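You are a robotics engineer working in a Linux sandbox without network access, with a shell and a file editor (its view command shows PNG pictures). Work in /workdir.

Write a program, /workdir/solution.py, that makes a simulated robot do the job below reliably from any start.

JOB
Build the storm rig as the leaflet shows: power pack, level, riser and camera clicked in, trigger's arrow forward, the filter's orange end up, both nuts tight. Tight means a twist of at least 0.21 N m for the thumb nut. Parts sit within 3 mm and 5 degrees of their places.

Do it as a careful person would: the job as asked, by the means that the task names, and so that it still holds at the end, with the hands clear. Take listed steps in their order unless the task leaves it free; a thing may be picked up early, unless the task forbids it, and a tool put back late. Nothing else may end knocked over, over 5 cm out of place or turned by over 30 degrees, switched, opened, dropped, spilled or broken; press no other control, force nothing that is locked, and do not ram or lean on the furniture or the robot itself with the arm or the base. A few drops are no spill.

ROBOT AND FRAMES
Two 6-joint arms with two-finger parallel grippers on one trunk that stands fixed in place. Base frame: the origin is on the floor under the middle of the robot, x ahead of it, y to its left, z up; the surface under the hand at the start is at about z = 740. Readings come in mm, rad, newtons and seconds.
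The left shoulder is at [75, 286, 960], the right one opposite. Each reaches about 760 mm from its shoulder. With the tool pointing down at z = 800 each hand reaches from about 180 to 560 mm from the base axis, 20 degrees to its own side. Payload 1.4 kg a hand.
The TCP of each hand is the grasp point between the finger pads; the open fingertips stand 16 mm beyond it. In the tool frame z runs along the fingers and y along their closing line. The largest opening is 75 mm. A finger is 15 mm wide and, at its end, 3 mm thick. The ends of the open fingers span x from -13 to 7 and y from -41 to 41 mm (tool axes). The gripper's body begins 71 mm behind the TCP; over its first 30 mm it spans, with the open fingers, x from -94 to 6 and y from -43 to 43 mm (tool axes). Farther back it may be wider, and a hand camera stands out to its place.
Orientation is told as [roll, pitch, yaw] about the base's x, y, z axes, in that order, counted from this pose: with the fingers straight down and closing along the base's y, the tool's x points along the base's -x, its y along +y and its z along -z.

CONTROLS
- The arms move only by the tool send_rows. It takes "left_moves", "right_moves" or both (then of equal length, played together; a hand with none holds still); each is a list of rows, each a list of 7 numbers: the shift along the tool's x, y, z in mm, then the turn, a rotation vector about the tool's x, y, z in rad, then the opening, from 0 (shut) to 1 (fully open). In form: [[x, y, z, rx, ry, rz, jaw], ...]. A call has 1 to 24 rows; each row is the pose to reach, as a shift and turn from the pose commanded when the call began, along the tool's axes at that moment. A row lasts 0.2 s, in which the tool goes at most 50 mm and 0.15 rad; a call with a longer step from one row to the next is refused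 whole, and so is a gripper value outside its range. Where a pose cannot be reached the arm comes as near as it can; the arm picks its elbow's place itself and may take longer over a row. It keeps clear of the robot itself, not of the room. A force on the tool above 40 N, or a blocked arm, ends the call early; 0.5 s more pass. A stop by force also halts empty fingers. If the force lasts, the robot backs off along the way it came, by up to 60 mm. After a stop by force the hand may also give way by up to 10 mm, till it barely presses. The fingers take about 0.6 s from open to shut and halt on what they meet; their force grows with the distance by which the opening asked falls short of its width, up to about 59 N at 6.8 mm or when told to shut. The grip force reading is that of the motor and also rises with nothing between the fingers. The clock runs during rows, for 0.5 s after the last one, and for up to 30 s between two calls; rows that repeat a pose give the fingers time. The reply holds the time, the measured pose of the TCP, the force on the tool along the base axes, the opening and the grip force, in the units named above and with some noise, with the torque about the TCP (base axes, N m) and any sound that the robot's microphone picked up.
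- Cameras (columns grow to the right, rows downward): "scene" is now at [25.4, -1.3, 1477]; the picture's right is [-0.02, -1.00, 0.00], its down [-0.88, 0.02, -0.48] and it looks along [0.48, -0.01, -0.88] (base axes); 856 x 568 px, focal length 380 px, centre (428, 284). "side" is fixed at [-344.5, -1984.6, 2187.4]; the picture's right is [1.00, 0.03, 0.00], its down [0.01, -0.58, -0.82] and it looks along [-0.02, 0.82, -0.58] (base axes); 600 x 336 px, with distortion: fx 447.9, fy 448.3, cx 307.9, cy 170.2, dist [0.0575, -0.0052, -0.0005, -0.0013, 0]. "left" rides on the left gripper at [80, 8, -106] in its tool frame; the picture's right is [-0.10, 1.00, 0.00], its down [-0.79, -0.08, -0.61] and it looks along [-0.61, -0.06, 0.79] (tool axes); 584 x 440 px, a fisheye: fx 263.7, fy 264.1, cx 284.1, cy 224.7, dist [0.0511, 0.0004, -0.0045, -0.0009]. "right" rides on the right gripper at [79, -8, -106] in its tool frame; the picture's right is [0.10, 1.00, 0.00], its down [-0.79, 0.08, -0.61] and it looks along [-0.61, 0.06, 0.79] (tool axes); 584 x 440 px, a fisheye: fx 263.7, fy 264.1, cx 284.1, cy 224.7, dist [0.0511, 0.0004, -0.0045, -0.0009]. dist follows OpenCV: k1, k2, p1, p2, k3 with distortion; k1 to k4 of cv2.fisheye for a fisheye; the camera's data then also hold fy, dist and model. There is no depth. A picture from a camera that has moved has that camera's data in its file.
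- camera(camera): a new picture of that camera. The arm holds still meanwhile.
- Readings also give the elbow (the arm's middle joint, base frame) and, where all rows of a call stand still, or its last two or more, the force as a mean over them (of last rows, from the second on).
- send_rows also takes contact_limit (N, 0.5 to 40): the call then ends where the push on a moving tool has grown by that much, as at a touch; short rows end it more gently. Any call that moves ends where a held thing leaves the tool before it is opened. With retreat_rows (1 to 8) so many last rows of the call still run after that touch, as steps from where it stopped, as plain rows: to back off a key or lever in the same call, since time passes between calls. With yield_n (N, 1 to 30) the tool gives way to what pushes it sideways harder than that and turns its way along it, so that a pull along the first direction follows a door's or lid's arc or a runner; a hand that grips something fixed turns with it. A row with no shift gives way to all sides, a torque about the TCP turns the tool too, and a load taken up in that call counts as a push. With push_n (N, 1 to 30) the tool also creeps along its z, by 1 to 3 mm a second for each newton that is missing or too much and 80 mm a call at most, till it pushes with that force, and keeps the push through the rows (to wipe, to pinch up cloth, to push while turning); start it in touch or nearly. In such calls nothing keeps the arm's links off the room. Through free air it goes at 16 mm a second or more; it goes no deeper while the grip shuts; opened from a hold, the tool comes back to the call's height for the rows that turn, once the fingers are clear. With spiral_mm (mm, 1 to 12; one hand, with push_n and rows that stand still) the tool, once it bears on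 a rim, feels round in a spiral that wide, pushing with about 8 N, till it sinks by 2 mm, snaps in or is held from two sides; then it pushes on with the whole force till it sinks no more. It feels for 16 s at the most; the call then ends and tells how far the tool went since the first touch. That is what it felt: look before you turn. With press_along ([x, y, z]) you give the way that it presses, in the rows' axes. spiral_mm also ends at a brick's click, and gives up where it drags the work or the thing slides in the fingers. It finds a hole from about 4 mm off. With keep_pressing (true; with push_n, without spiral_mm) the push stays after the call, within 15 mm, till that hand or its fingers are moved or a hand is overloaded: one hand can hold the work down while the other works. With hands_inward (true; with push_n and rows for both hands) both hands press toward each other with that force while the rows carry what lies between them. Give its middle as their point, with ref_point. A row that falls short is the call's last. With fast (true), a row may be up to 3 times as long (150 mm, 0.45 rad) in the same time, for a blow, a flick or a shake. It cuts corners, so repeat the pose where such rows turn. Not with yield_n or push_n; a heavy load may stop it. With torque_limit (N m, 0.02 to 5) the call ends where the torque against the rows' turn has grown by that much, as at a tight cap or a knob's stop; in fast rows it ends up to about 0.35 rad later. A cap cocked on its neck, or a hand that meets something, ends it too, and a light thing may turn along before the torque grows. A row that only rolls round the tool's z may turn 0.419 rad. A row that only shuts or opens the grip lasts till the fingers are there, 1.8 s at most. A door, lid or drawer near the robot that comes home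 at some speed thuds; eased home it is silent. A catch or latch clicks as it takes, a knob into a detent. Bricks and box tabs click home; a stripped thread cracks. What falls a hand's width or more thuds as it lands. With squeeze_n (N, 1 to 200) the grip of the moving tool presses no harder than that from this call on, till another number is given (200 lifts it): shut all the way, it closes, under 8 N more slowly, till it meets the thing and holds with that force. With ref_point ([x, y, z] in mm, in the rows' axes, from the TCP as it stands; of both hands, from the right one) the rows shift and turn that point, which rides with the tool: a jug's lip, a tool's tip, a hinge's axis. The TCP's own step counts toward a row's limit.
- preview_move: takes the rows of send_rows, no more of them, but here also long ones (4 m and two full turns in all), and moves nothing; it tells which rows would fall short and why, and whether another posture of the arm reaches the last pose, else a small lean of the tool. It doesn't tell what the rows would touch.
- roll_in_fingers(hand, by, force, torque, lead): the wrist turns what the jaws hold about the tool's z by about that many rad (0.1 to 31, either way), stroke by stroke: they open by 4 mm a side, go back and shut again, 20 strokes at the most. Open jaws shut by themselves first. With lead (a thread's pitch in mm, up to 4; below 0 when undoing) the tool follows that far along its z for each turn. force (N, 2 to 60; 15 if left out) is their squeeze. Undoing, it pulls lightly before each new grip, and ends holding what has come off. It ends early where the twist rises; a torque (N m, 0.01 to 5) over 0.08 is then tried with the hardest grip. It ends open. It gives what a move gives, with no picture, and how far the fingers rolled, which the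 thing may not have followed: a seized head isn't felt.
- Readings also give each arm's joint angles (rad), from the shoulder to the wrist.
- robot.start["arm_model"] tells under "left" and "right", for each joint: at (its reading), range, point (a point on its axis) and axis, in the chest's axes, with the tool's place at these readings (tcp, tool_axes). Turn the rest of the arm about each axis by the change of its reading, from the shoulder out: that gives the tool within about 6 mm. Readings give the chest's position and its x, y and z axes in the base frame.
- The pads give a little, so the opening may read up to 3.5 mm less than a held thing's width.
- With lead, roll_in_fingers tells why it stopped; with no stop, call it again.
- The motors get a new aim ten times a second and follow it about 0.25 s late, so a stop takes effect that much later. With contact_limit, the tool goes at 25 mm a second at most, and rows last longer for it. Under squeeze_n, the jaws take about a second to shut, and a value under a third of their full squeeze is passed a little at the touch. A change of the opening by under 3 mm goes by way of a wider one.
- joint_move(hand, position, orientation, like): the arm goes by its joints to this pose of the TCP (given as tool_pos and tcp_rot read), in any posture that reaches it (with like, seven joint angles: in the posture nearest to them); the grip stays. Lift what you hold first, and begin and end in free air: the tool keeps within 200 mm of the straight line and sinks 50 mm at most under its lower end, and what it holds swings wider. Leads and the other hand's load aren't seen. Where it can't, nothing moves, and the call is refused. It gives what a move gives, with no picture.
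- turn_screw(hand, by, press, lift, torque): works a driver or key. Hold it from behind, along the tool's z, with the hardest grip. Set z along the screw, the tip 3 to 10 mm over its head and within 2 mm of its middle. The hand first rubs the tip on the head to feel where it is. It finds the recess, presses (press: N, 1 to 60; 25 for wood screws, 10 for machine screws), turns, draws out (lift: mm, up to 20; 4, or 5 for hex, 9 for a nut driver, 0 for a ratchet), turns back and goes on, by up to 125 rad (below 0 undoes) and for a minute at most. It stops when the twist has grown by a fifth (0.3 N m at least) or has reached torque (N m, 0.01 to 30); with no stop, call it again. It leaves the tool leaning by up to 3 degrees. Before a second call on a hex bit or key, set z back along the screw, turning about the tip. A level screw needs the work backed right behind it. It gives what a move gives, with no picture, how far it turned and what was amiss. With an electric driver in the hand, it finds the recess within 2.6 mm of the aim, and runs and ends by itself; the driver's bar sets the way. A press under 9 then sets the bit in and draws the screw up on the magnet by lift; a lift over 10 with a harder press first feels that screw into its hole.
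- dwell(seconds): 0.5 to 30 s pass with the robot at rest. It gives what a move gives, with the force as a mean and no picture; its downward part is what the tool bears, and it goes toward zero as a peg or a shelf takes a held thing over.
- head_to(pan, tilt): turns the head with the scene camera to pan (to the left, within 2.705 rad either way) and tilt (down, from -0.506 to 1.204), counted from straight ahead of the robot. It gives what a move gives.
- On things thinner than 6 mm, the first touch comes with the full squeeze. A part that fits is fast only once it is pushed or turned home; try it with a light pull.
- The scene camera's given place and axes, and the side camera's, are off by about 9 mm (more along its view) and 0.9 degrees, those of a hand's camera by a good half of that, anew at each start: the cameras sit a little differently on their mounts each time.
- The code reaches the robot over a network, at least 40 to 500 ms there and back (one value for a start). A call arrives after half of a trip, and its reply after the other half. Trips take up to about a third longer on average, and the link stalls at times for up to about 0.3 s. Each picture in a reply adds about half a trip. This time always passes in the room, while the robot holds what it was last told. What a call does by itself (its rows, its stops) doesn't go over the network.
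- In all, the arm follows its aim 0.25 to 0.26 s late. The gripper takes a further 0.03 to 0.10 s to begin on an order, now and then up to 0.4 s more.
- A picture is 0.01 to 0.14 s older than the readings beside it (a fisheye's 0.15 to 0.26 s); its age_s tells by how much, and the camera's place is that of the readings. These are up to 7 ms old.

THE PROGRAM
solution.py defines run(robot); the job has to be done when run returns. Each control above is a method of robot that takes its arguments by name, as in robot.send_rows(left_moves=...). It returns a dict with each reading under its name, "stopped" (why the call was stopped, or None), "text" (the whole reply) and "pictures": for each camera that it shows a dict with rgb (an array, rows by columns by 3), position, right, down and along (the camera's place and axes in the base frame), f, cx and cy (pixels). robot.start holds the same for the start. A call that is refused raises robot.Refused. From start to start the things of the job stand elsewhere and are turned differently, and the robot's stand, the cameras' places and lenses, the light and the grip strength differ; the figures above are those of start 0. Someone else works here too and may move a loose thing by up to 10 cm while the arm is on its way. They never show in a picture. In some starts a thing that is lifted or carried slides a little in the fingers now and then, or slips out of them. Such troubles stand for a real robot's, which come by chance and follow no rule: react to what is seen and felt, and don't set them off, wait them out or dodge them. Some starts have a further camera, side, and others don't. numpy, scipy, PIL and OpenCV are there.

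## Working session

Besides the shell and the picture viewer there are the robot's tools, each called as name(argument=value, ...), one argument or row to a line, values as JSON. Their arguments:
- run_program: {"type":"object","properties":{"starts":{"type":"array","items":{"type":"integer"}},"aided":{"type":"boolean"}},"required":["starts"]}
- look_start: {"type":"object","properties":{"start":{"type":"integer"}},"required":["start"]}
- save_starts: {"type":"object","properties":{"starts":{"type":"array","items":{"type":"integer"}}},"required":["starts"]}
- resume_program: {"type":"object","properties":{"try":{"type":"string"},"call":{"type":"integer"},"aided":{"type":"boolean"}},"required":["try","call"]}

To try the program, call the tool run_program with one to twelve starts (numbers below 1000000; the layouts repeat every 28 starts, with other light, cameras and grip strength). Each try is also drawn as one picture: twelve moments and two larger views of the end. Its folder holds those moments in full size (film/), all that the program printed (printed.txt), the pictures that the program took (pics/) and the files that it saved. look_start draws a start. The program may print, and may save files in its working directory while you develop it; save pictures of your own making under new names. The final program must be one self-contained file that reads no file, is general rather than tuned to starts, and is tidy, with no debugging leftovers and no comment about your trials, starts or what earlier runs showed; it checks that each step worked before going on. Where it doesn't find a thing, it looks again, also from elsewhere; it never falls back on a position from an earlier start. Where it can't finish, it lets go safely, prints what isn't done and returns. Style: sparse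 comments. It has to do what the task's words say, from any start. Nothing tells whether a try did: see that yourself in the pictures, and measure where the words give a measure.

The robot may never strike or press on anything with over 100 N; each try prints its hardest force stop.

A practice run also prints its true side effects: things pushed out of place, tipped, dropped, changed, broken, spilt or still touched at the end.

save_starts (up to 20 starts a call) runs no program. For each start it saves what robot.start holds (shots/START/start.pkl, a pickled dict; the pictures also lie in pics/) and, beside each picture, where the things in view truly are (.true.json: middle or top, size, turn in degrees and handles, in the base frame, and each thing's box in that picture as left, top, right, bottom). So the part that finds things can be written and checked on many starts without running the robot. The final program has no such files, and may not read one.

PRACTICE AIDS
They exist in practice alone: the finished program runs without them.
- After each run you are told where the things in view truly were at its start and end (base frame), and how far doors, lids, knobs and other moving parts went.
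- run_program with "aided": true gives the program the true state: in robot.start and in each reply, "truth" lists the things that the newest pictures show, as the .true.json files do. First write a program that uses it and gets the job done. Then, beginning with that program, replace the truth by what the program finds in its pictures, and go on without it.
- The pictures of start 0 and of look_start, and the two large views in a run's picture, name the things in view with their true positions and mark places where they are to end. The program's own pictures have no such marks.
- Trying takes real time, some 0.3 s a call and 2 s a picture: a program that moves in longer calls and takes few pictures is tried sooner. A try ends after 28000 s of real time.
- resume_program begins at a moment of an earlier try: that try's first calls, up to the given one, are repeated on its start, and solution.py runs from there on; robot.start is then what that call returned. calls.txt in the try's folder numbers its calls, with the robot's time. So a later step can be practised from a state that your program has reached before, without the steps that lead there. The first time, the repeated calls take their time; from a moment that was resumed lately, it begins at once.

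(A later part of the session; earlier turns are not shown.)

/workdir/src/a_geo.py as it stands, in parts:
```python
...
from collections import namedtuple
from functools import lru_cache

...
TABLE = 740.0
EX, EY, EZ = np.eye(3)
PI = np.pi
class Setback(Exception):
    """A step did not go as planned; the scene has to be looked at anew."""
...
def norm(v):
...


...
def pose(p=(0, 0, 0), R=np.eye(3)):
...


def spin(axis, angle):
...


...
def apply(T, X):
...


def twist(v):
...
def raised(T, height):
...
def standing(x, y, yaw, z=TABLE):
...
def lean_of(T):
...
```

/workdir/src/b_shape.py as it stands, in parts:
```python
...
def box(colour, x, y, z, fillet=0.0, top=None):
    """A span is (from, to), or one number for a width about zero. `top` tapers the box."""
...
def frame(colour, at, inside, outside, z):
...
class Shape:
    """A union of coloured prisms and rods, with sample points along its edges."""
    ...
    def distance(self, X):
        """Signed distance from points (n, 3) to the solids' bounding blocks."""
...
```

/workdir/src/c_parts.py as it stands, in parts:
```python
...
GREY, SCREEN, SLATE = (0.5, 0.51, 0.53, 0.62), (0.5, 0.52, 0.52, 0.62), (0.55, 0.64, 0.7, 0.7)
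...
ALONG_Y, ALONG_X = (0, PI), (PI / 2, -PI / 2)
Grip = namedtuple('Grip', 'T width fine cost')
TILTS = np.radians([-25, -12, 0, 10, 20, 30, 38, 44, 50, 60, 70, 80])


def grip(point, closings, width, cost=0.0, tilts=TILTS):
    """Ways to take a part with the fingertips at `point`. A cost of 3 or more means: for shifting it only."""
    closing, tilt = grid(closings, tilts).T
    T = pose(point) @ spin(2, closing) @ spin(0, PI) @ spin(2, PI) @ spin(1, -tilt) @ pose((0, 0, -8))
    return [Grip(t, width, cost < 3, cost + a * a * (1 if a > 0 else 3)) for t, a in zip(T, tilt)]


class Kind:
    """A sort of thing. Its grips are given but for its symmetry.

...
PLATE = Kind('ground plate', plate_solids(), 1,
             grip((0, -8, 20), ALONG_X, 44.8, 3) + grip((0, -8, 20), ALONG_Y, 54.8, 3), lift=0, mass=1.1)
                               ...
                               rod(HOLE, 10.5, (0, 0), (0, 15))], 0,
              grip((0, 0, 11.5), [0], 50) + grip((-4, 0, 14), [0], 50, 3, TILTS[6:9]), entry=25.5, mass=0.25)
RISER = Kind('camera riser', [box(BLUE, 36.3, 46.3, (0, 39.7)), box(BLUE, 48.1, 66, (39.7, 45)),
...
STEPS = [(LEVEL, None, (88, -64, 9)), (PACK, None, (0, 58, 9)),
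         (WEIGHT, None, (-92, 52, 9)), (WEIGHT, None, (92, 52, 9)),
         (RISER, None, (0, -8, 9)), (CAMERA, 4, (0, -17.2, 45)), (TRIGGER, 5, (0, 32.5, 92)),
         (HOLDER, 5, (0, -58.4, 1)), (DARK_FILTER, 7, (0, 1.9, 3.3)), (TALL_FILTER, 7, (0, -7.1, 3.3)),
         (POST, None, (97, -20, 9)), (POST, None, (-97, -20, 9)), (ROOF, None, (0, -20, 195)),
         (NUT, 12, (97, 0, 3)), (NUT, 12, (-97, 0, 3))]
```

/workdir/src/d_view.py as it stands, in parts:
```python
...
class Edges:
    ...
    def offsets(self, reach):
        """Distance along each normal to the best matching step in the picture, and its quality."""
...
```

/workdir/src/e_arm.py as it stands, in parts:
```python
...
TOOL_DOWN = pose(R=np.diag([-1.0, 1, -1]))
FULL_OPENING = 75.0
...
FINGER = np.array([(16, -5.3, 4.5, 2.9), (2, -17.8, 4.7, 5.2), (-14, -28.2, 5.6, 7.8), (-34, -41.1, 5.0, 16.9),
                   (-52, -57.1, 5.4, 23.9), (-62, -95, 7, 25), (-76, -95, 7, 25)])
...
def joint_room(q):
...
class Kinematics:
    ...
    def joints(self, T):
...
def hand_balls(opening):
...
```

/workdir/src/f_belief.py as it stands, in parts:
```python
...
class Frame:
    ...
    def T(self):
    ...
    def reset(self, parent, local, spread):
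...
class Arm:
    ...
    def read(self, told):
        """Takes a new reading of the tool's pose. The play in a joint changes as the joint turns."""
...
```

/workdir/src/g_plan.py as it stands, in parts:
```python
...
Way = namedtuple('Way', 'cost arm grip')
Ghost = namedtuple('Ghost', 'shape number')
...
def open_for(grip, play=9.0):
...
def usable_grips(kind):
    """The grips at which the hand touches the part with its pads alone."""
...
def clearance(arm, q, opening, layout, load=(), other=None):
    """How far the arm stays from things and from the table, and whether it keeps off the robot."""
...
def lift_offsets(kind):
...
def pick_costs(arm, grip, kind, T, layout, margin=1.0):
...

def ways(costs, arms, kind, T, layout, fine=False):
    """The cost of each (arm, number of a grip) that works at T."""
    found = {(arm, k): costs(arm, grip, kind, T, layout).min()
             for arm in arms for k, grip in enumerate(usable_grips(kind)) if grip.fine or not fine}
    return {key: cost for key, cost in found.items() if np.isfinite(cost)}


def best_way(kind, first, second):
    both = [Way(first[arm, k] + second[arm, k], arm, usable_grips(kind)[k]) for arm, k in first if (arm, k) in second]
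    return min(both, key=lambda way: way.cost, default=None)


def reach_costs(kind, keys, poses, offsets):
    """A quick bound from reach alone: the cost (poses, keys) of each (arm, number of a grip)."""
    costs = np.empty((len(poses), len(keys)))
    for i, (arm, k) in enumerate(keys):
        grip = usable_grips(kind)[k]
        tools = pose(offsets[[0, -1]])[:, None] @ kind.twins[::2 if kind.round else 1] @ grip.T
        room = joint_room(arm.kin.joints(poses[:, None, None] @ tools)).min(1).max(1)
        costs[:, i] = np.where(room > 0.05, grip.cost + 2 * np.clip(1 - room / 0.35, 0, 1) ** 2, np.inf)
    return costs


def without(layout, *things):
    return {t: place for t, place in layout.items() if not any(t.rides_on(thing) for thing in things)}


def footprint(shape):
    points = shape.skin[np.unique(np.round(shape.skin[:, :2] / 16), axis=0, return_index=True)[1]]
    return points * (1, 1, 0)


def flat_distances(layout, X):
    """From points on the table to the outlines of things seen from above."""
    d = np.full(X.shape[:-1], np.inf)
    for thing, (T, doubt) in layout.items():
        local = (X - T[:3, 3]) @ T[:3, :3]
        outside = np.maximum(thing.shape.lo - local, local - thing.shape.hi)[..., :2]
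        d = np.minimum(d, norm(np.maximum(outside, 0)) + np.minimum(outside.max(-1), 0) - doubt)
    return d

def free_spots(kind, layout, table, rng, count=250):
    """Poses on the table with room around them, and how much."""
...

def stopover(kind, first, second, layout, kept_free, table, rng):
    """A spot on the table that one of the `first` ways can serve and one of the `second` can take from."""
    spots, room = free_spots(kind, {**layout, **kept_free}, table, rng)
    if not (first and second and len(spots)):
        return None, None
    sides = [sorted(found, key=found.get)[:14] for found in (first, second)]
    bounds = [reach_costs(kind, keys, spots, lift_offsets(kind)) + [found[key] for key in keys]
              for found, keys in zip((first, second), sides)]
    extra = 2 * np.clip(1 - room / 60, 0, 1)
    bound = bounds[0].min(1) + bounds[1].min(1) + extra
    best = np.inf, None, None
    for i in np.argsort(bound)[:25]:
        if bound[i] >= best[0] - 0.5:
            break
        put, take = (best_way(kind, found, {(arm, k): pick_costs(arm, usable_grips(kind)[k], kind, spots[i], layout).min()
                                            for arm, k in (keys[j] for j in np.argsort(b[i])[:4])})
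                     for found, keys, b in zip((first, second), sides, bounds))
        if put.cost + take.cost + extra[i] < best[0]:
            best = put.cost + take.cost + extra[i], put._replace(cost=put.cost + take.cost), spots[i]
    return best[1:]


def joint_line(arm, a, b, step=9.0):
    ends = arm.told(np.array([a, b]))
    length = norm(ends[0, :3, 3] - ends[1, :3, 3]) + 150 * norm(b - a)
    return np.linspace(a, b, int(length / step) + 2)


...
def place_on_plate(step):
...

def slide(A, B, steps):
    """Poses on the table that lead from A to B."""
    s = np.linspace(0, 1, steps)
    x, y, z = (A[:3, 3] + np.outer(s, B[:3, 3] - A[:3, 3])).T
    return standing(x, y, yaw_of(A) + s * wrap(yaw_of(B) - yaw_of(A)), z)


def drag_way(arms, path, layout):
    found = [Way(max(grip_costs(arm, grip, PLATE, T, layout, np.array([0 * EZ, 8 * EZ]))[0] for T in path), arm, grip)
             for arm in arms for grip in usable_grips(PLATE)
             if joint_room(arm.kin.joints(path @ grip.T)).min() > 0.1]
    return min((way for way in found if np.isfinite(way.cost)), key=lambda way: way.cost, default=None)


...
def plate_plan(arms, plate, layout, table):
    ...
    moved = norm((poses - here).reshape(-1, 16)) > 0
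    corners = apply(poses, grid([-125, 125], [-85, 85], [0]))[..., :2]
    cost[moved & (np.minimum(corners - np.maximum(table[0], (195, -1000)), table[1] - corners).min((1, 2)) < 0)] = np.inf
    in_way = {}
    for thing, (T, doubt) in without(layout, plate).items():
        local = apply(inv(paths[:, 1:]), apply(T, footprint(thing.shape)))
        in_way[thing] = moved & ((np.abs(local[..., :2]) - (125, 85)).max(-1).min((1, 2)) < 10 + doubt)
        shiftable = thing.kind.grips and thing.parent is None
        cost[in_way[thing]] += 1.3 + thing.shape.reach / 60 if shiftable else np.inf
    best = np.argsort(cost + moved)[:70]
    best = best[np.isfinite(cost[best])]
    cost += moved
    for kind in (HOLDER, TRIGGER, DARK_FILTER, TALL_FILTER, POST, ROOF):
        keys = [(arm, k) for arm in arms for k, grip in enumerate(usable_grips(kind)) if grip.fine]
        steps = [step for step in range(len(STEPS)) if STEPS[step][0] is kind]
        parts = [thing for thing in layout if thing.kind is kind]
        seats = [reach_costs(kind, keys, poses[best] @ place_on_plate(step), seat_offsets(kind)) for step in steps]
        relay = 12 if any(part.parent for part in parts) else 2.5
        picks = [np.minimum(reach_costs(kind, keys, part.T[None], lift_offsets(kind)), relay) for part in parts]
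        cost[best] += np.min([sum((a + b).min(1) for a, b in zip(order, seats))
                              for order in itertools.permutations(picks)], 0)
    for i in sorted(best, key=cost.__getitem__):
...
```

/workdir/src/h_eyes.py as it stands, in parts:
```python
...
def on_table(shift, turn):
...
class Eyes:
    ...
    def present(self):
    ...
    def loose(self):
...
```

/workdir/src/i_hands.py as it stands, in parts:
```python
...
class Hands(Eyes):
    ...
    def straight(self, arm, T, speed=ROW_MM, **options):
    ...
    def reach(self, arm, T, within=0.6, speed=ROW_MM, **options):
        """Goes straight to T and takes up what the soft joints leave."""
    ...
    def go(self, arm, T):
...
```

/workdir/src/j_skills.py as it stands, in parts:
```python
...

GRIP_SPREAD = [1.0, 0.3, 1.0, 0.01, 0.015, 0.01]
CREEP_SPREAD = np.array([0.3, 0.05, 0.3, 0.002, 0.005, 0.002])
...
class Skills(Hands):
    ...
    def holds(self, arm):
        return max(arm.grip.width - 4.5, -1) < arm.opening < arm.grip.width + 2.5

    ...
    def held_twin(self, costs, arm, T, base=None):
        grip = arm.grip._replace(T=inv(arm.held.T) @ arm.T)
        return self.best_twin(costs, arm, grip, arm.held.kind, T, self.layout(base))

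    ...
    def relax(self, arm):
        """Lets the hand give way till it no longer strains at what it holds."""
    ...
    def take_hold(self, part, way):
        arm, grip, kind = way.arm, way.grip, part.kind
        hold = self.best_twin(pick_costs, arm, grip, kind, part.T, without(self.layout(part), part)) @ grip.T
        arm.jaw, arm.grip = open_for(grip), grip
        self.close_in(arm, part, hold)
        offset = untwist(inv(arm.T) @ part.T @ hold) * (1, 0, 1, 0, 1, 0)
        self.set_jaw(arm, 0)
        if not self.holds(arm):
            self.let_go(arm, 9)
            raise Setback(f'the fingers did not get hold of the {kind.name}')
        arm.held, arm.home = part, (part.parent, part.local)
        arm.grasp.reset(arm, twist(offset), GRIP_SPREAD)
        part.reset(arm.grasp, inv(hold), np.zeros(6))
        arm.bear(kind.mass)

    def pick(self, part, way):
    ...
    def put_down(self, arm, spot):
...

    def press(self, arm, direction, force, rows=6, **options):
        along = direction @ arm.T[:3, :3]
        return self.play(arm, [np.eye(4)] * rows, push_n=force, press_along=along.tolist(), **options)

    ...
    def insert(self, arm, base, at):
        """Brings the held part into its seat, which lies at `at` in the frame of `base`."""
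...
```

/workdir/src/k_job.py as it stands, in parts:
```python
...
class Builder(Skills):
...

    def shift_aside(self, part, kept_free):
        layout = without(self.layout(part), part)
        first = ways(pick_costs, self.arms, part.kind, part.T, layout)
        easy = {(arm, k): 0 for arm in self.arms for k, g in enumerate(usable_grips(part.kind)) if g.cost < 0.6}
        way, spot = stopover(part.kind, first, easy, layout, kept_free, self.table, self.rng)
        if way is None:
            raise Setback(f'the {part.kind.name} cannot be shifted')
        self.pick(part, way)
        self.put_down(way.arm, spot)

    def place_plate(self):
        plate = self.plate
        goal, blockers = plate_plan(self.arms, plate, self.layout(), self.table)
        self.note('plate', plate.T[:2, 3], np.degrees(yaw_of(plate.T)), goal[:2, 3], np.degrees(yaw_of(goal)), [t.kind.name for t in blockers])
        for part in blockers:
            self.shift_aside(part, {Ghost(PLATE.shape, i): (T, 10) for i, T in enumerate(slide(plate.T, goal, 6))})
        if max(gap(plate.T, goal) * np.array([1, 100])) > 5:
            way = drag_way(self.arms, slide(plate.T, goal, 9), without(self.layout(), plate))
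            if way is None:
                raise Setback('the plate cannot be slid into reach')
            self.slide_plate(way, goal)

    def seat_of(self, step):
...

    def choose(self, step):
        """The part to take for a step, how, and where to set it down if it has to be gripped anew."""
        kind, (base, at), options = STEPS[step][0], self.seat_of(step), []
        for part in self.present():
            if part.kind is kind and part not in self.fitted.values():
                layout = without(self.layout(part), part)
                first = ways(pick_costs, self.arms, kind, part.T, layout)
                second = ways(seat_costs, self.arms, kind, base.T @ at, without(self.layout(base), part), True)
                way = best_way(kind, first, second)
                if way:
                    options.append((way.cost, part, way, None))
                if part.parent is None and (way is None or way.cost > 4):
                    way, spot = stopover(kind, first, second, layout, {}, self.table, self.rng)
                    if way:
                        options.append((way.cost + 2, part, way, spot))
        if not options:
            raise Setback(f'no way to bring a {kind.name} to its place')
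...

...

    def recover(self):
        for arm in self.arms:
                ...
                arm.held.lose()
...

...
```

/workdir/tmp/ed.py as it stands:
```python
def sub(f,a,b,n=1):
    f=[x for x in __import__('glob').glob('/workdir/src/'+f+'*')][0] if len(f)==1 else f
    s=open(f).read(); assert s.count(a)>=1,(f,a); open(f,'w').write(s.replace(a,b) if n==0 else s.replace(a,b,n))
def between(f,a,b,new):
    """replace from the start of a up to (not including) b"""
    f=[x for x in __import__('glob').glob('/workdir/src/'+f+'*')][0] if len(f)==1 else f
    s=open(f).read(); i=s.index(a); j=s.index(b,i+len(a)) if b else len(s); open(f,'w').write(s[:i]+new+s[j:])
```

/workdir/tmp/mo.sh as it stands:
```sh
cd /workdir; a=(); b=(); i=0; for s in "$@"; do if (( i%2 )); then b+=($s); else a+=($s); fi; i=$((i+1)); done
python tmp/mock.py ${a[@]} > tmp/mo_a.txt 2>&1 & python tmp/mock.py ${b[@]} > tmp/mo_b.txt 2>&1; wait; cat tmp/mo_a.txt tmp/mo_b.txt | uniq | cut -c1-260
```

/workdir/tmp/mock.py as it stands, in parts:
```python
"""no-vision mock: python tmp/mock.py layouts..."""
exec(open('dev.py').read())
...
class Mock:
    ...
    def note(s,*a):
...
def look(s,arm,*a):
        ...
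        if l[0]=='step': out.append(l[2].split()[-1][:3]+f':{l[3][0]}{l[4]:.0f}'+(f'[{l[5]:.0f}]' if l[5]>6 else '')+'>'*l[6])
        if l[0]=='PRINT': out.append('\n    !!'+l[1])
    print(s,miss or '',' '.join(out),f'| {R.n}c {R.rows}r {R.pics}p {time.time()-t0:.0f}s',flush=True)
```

```bash
cd /workdir && python - <<'E'
exec(open('tmp/ed.py').read())
sub('a',"from functools import","from dataclasses import dataclass, replace\nfrom functools import")
sub('c',"""Grip = namedtuple('Grip', 'T width fine cost')
TILTS = np.radians([-25, -12, 0, 10, 20, 30, 38, 44, 50, 60, 70, 80])

""","""TILTS = np.radians([-25, -12, 0, 10, 20, 30, 38, 44, 50, 60, 70, 80])


@dataclass(eq=False)
class Grip:
    \"\"\"The tool's pose in a part's frame. Only a fine grip serves to put the part into its seat.\"\"\"
    T: np.ndarray
    width: float
    fine: bool
    cost: float

""")
sub('c',"entry=25.5, mass=0.25)","entry=25.5, mass=0.25,\n              top=(0, 0, 16))")
sub('c',"grip((0, 0, 11.5), [0], 50) + grip((-4, 0, 14), [0], 50, 3, TILTS[6:9])","grip((0, 0, 11.5), [0], 50) + grip((-4, 0, 14), [0], 50, 3, TILTS[4:9])")
sub('j',"arm.grip._replace(T=","replace(arm.grip, T=")
sub('j',"< arm.opening < arm.grip.width + 2.5","< arm.opening < arm.grip.width + (2.5 if arm.grip.fine else 8)")
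sub('j',"arm.grasp.reset(arm, twist(offset), GRIP_SPREAD)","arm.grasp.reset(arm, twist(offset), GRIP_SPREAD * (1 if grip.fine else (1.5, 2, 1.5, 6, 2, 6)))")
sub('j',"GRIP_SPREAD = [1.0, 0.3, 1.0, 0.01, 0.015, 0.01]","GRIP_SPREAD = np.array([1.0, 0.3, 1.0, 0.01, 0.015, 0.01])")
between('g',"def ways(","def without(",'''def ways(costs, arms, kind, T, layout, fine=False):
    """The cost of each (arm, grip) that works at T."""
    found = {(arm, grip): costs(arm, grip, kind, T, layout).min()
             for arm in arms for grip in usable_grips(kind) if grip.fine or not fine}
    return {key: cost for key, cost in found.items() if np.isfinite(cost)}


def can_pick(arms, kind, T, layout):
    """Whether a part at T can be taken with some room to spare."""
    layout = {thing: (place, doubt + 6) for thing, (place, doubt) in layout.items()}
    return any(np.isfinite(pick_costs(arm, grip, kind, T, layout, 1.2).min())
               for grip in sorted(usable_grips(kind), key=lambda grip: grip.cost) for arm in arms)


def roomy(arm, tools, opening, layout):
    """Which of many tool poses the arm can take, and what their lack of room costs."""
    q = arm.kin.joints(tools)
    index = np.flatnonzero(joint_room(q) > 0.06)[:1500]
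    things, table, own = clearance(arm, q[index], opening, layout)
    cost = 3 * np.clip(1 - things / 20, 0, 1) ** 2 + 2 * np.clip(1 - joint_room(q[index]) / 0.35, 0, 1) ** 2
    free = np.min([things, table, own], 0) > 2
    return index[free], cost[free]


def pinches(kind, grip):
    """Whether both fingertips would bear on the part, and nothing else of the hand."""
    def gaps(opening):
        balls = hand_balls(opening)
        return kind.shape.distance(apply(grip.T, balls[:, :3])) - balls[:, 3], balls
    inside, balls = gaps(grip.width - 4)
    pads = [(inside < 0) & (balls[:, 2] > -10) & (side * balls[:, 1] > 0) for side in (-1, 1)]
    return (min(pad.sum() for pad in pads) > 2 and gaps(grip.width + 7)[0].min() > 0
            and gaps(open_for(grip))[0].min() > 2)


def odd_ways(arms, kind, T, layout, rng, count=30000):
    """Like `ways`, with grips that sit a little askew, for a part that is hard to get at."""
    base, wobble = rng.integers(len(kind.grips), size=count), rng.uniform(-1, 1, (count, 6))
    tools = (rng.choice(kind.twins, count) @ np.array([grip.T for grip in kind.grips])[base] @ pose(8 * EZ)
             @ twist(wobble * (8, 0, 4, 0.15, 0.35, 0.2)) @ pose(-8 * EZ))
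    extra = 4 + 1.5 * norm(wobble[:, [0, 3, 5]])
    found = {}
    for arm in arms:
        index, cost = roomy(arm, T @ tools, min(FULL_OPENING, 18 + min(grip.width for grip in kind.grips)), layout)
        grips = (Grip(tools[i], kind.grips[base[i]].width, False, extra[i]) for i in index[np.argsort(cost + extra[index])])
        for grip in itertools.islice((grip for grip in grips if pinches(kind, grip)), 40):
            found[arm, grip] = pick_costs(arm, grip, kind, T, layout).min()
    return {key: cost for key, cost in found.items() if np.isfinite(cost)}


def best_way(first, second):
    both = [Way(first[key] + second[key], *key) for key in first if key in second]
    return min(both, key=lambda way: way.cost, default=None)


def reach_costs(kind, keys, poses, offsets):
    """A quick bound from reach alone: the cost (poses, keys) of each (arm, grip)."""
    costs = np.empty((len(poses), len(keys)))
    for i, (arm, grip) in enumerate(keys):
        tools = pose(offsets[[0, -1]])[:, None] @ kind.twins[::2 if kind.round else 1] @ grip.T
        room = joint_room(arm.kin.joints(poses[:, None, None] @ tools)).min(1).max(1)
        costs[:, i] = np.where(room > 0.05, grip.cost + 2 * np.clip(1 - room / 0.35, 0, 1) ** 2, np.inf)
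    return costs


''')
between('g',"def stopover(","def joint_line(",'''def stopover(kind, first, second, layout, later, table, rng):
    """A spot that one of the `first` ways can serve, and one of the `second` can take from with `later` in place."""
    layouts = layout, {**layout, **later}
    spots, room = free_spots(kind, layouts[1], table, rng)
    if not (first and second and len(spots)):
        return None, None
    sides = [sorted(found, key=found.get)[:14] for found in (first, second)]
    bounds = [reach_costs(kind, keys, spots, lift_offsets(kind)) + [found[key] for key in keys]
              for found, keys in zip((first, second), sides)]
    extra = 2 * np.clip(1 - room / 60, 0, 1)
    bound = bounds[0].min(1) + bounds[1].min(1) + extra
    best = np.inf, None, None
    for i in np.argsort(bound)[:40]:
        if bound[i] >= best[0] - 0.5:
            break
        put, take = (best_way(found, {key: pick_costs(*key, kind, spots[i], things, 1.2).min()
                                      for key in (keys[j] for j in np.argsort(b[i])[:4])})
                     for found, keys, b, things in zip((first, second), sides, bounds, layouts))
        if put.cost + take.cost + extra[i] < best[0]:
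            best = put.cost + take.cost + extra[i], put._replace(cost=put.cost + take.cost), spots[i]
    return best[1:]


def drag_plan(arms, kind, T, layout, rng, count=20000):
    """How shut fingertips can draw a flat part to where it can be picked up: the way, and the shift."""
    heading, lean, roll = rng.uniform((-PI, 0, -PI), (PI, 1.15, PI), (count, 3)).T
    tools = pose(kind.top) @ spin(2, heading) @ spin(1, lean) @ TOOL_DOWN @ spin(2, roll) @ pose(-FINGER[0, 0] * EZ)
    shifts = [length * np.array([np.cos(a), np.sin(a), 0]) for length in (50, 80, 120, 160) for a in np.arange(0, 6.2, 0.3)]
    hooks = sorted((cost + lean[i], k, i) for k, arm in enumerate(arms) for i, cost in zip(*roomy(arm, T @ tools, 0, layout)))
    for shift in shifts:
        path = pose(np.outer(np.linspace(0, 1, 9), shift)) @ T
        if (flat_distances(layout, apply(path[1:], footprint(kind.shape))).min() > 8
                and can_pick(arms, kind, path[-1], layout)):
            for cost, k, i in hooks[:30]:
                poses = np.concatenate([path @ tools[i], raised(path[[0, -1]], 25) @ tools[i]])
                if len(roomy(arms[k], poses, 0, layout)[0]) == len(poses):
                    return Way(cost, arms[k], Grip(tools[i], 0, False, cost)), shift
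    return None, None


''')
sub('g',"""        keys = [(arm, k) for arm in arms for k, grip in enumerate(usable_grips(kind)) if grip.fine]""","""        keys = [(arm, grip) for arm in arms for grip in usable_grips(kind) if grip.fine]""")
sub('g',"1.3 + thing.shape.reach / 60 if shiftable","1.3 + (thing.shape.reach / 45) ** 2 if shiftable")
sub('g',"def drag_way(","def plate_way(");sub('g',"drag_way(","plate_way(");sub('k',"drag_way(","plate_way(")
sub('g',"""def slide(A, B, steps):""","""def rig_before(step, plate):
    \"\"\"The layout of the parts that sit on the plate when a step comes.\"\"\"
    return {Ghost(STEPS[s][0].shape, s): (plate @ place_on_plate(s), 1.0) for s in range(step)}


def slide(A, B, steps):""")
sub('j',"    def press(self",'''    def drag(self, part, way, shift):
        """Draws a flat part over the table with shut fingertips."""
        arm, before = way.arm, part.T
        arm.jaw = 0
        self.go(arm, raised(part.T @ way.grip.T, 25))
        for height in (12, 5):
            if not self.look(arm, part)[1][part] or norm(part.T[:3, 3] - before[:3, 3]) > 18:
                raise Setback(f'the {part.kind.name} does not stand as expected')
            self.reach(arm, pose(part.T[:3, 3] + height * EZ, before[:3, :3]) @ way.grip.T, 1.0, 6)
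        self.straight(arm, raised(arm.T, -12), 3, contact_limit=4)
        self.press(arm, -EZ, 8)
        start = arm.T
        for share in np.linspace(0, 1, int(norm(shift) / 25) + 2)[1:]:
            self.straight(arm, pose(share * shift + (arm.T - start)[2, 3] * EZ) @ start, 6, push_n=8,
                          press_along=(-EZ @ arm.T[:3, :3]).tolist())
        part.reset(None, pose((arm.T - start)[:3, 3] * (1, 1, 0)) @ part.T, on_table(10, 0.1))
        self.relax(arm)
        self.reach(arm, raised(arm.T, 25), 5, 10)
        self.look(arm, part)

    def press(self''')
between('k',"    def shift_aside(","    def place_plate(",'''    def pick_ways(self, part, layout):
        found = ways(pick_costs, self.arms, part.kind, part.T, layout)
        if min(found.values(), default=np.inf) > 5 and part.parent is None:
            found.update(odd_ways(self.arms, part.kind, part.T, layout, self.rng))
        return found

    def step_of(self, part):
        return max(step for step, (kind, _, _) in enumerate(STEPS) if kind is part.kind)

    def shift_aside(self, part, later):
        """Sets a part where it stands clear of a later layout. False if there is no way to."""
        layout = without(self.layout(part), part)
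        easy = {(arm, grip): 0 for arm in self.arms for grip in usable_grips(part.kind) if grip.cost < 0.2}
        way, spot = stopover(part.kind, self.pick_ways(part, layout), easy, layout, later, self.table, self.rng)
        self.note('aside', part.kind.name, way and way.cost)
        if way:
            self.pick(part, way)
            self.put_down(way.arm, spot)
        return way is not None

    def movable(self):
        return [t for t in self.loose() if t.kind.grips and t is not self.plate]

    def clear_the_rig(self):
        """Shifts the parts that could not be taken any more once the rig has grown beside them."""
        for part in self.movable():
            rig = rig_before(self.step_of(part), self.plate.T)
            if can_pick(self.arms, part.kind, part.T, {}) and not can_pick(self.arms, part.kind, part.T, rig):
                self.shift_aside(part, rig)

    def get_at(self, part):
        """Draws a part nearer, or shifts a neighbour that bars the way to it. False if neither helps."""
        kind, layout = part.kind, without(self.layout(part), part)
        if part.parent is None and kind.top and kind.top[2] < 20:
            way, shift = drag_plan(self.arms, kind, part.T, layout, self.rng)
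            if way:
                self.note('drag', kind.name, shift, way.cost)
                self.drag(part, way, shift)
                return True
        for other in sorted(self.movable(), key=lambda t: -t.shape.reach):
            if other is not part and norm(other.T[:3, 3] - part.T[:3, 3]) < 350:
                found = self.pick_ways(part, without(layout, other))
                if found:
                    arm, grip = min(found, key=found.get)
                    later = {**rig_before(self.step_of(other), self.plate.T), **lane(arm, part.T)}
                    if self.shift_aside(other, later):
                        return True
        return False

''')
sub('g',"def rig_before(",'''def lane(arm, T):
    """A layout that keeps the table free between an arm and a part."""
    line = np.array([60, -300 * arm.side, TABLE]) - T[:3, 3]
    return {Ghost(Shape([box(GREY, (-80, 300), 220, (0, 1))], 50), -1): (standing(*T[:2, 3], np.arctan2(line[1], line[0])), 0)}


def rig_before(''')
sub('k',"""        for part in blockers:
            self.shift_aside(part, {Ghost(PLATE.shape, i): (T, 10) for i, T in enumerate(slide(plate.T, goal, 6))})
""","""        swept = {Ghost(PLATE.shape, i): (T, 10) for i, T in enumerate(slide(plate.T, goal, 6))}
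        for part in blockers:
            if not self.shift_aside(part, {**swept, **rig_before(self.step_of(part), goal)}):
                raise Setback(f'the {part.kind.name} cannot be shifted')
""")
between('k',"    def choose(","    def recover(",'''    def candidates(self, step):
        return [t for t in self.present() if t.kind is STEPS[step][0] and t not in self.fitted.values()]

    def choose(self, step):
        """The part to take for a step, how, and where to set it down if it has to be gripped anew."""
        kind, (base, at), options = STEPS[step][0], self.seat_of(step), []
        for part in self.candidates(step):
            layout = without(self.layout(part), part)
            first = self.pick_ways(part, layout)
            second = ways(seat_costs, self.arms, kind, base.T @ at, without(self.layout(base), part), True)
            way = best_way(first, second)
            if way:
                options.append((way.cost, part, way, None))
            if part.parent is None and (way is None or way.cost > 4):
                way, spot = stopover(kind, first, second, layout, {}, self.table, self.rng)
                if way:
                    options.append((way.cost + 2, part, way, spot))
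        return min(options, key=lambda option: option[0], default=[None] * 4)[1:]

    def fetch(self, step):
        """Gets the step's part into a hand, with a grip that serves at its seat."""
        for _ in range(5):
            part, way, spot = self.choose(step)
            if way is None:
                if not any(self.get_at(part) for part in self.candidates(step)):
                    break
                continue
            self.note('step', step, part.kind.name, way.arm.name, np.degrees(lean_of(way.grip.T @ TOOL_DOWN)).round(), round(way.cost, 1), spot is not None)
            self.pick(part, way)
            if spot is None:
                return way.arm
            self.put_down(way.arm, spot)
        raise Setback(f'no way to bring a {STEPS[step][0].name} to its place')

    def fit_part(self, step):
        arm = next((arm for arm in self.arms if arm.held), None)
        if arm is None:
            self.clear_the_rig()
            arm = self.fetch(step)
        part = arm.held
        self.insert(arm, *self.seat_of(step))
        self.fitted[step] = part

''')
sub('tmp/mock.py',"        if l[0]=='PRINT':","        if l[0] in('aside','drag'): out.append({'aside':'~','drag':'DRAG'}[l[0]]+l[1].split()[-1][:4]+'X'*(l[2] is None))\n        if l[0]=='PRINT':")
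E
bash tmp/mo.sh 0 8 24 27 2 3 14 26 17 20 23 5 7 12
```

```text
0  (381,-42,-95)->(340,-20,-60)~nut ~nut lev:r0 pac:r18[14]> pac:r0 wei:r30 wei:l44 ris:r10 cam:r0 tri:r12> tri:r10 hol:r0 fil:r0 fil:r10 pos:l30 pos:l20 roo:l20 nut:l0> nut:r0 nut:l0 | 280c 2366r 124p 39s
24  (419,-38,-91)->(343,-40,-91) lev:r0 pac:r51[12]> pac:r10 wei:r44 wei:l44 ris:r0> ris:r0 cam:r20> cam:r10 tri:r10 hol:r10 fil:r10 fil:r10 pos:l30 pos:l20 roo:l20 nut:l0 nut:r0 | 263c 2190r 120p 26s
2  (451,-119,-92)->(363,-160,-90)~nut~leve ~nut ~leve ~nutX lev:r0 ~nutX pac:l50[8]> pac:r0 ~nutX wei:l20 ~nutX DRAGweig wei:l44 ~nutX ris:r0 ~nut cam:r44 tri:r20 hol:r12 fil:r0 fil:r10 pos:l50 pos:l30 roo:l38 nut:r0 nut:r0 | 293c 2566r 127p 41s
14  (456,-131,-93)->(363,-40,-75) lev:r0 pac:r38 wei:l44 DRAGweig wei:l44 ris:r0 cam:r0 tri:r0> tri:r10 hol:r10> hol:r10 fil:r10 fil:r20 pos:l30 pos:l30 roo:l20 nut:l0> nut:r0 nut:r44[12]> nut:l0 | 294c 2525r 127p 42s
17  (463,-132,-98)->(391,0,-90)~nut~nut ~nut ~nut lev:r0 pac:r30 wei:l30 wei:r44 ris:r10 cam:r10 tri:r0> tri:r20 hol:r66[13]> hol:l60 fil:r20 fil:r38 pos:l30 pos:l38 roo:l30 nut:l0 nut:r0 | 287c 2551r 124p 33s
23  (427,-69,-87)->(360,-20,-75) ~nut lev:r0 pac:r0 wei:r30 wei:l30 ris:r0 cam:r0 tri:r30 hol:r12 fil:r10 fil:r20 pos:l30 pos:l20 roo:l20 nut:l0> nut:r0 nut:l0 
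    !!Setback: no free way for the left arm. nut:l0 
    !!Setback: no free way for the left arm. | 246c 2134r 109p 34s
7  (456,-106,-90)->(391,-200,-90)~rise~nut~leve ~rise ~nut ~leve lev:r20 pac:r44 wei:l30 wei:r44 ris:r0 cam:r44 tri:r30 hol:r0 fil:r10 fil:r30 ~roof ~roof ~roof ~roof ~roof 
    !!Setback: no way to bring a roof post to its place. ~roof ~roof ~roof ~roof ~roof 
    !!Setback: no way to bring a roof post to its place. | 299c 2301r 125p 35s
8  (355,-50,-90)->(360,-40,-75) ~nut lev:r12 pac:r14[12]> pac:r0 wei:l0 wei:l30 ris:r0 cam:r0 tri:r10 hol:r12 fil:r10 fil:r20 pos:l30 pos:l10 roo:l20 nut:l0 nut:l0> nut:r0 | 266c 2335r 120p 26s
27  (539,-139,-87)->(391,-20,-87)~nut~weig ~nut ~weig lev:r0 pac:r56[11]> pac:r10 wei:r20 DRAGweig wei:l44 ris:r10 cam:r10 tri:r10 hol:r30> hol:r10 fil:r20 fil:r38 pos:l30 pos:l38 roo:l30 nut:r0 
    !!Setback: no way to bring a thumb nut to its place. 
    !!Setback: no way to bring a thumb nut to its place. | 281c 2417r 120p 34s
3  (440,-218,-84)->(343,-220,-90)~nut ~nut lev:r0 pac:r20[9]> pac:r0 wei:l20 DRAGweig wei:l44> wei:r0 ris:r0 cam:r10 tri:r38[12]> tri:r10 hol:r0 fil:r10 fil:r20 pos:l60 pos:l30 roo:r10 nut:r0 nut:l0> nut:r0 | 304c 2596r 131p 25s
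26  (517,-157,-87)->(391,-200,-90)~nut~pack ~nut ~pack lev:r0 pac:r20 wei:r0 DRAGweig wei:l44> wei:r0 ~came ris:r60> ris:r0 cam:l50 tri:r10 hol:r64[11]> hol:r0 fil:r10 fil:r38 ~roof ~roof ~roof ~roof ~roof 
    !!Setback: no way to bring a roof post to its place. ~roof ~roof ~roof ~roof ~roofX ~nut 
    !!Setback: no way to bring a roof post to its place. | 347c 2702r 140p 52s
20  (405,0,-90)->(360,0,-90)~nut ~nut ~nut lev:l0 pac:r30 wei:l20 wei:l44 ris:r0 cam:r10 tri:r38> tri:r10 hol:r10 fil:r10 fil:r20 pos:l30 pos:l20 roo:l20 nut:l0 nut:l0> nut:r0 | 284c 2492r 124p 43s
5  (454,-249,-95)->(420,-260,-90) lev:r0 pac:r0 wei:r38 wei:l44> wei:r0 ris:r0 cam:r10 tri:r10 hol:r0 fil:r10 fil:r20 pos:r50 pos:l44 roo:r20 nut:r0 nut:r44[11]> nut:r0 | 251c 2159r 116p 33s
12  (417,-122,-85)->(380,-160,-85) ~nut lev:r0 pac:r38[9]> pac:r0 wei:l30 wei:r38 ris:r0 cam:r0 tri:r44> tri:r10 hol:r0 fil:r0 fil:r10 pos:l60 pos:l20 roo:r20 nut:r0 
    !!Setback: no way to bring a thumb nut to its place. 
    !!Setback: no way to bring a thumb nut to its place. | 256c 2263r 113p 27s
```

```bash
cd /workdir && ls && wc -l src/*.py
```

```text
dev.py
kin.py
mk.py
mkres.py
mv0.py
pics
rec.py
runs
shots
show.py
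solution.py
src
start0
tmp
vis.py
   106 src/a_geo.py
   185 src/b_shape.py
   143 src/c_parts.py
   276 src/d_view.py
   119 src/e_arm.py
   134 src/f_belief.py
   352 src/g_plan.py
   291 src/h_eyes.py
   117 src/i_hands.py
   212 src/j_skills.py
   178 src/k_job.py
  2113 total
```

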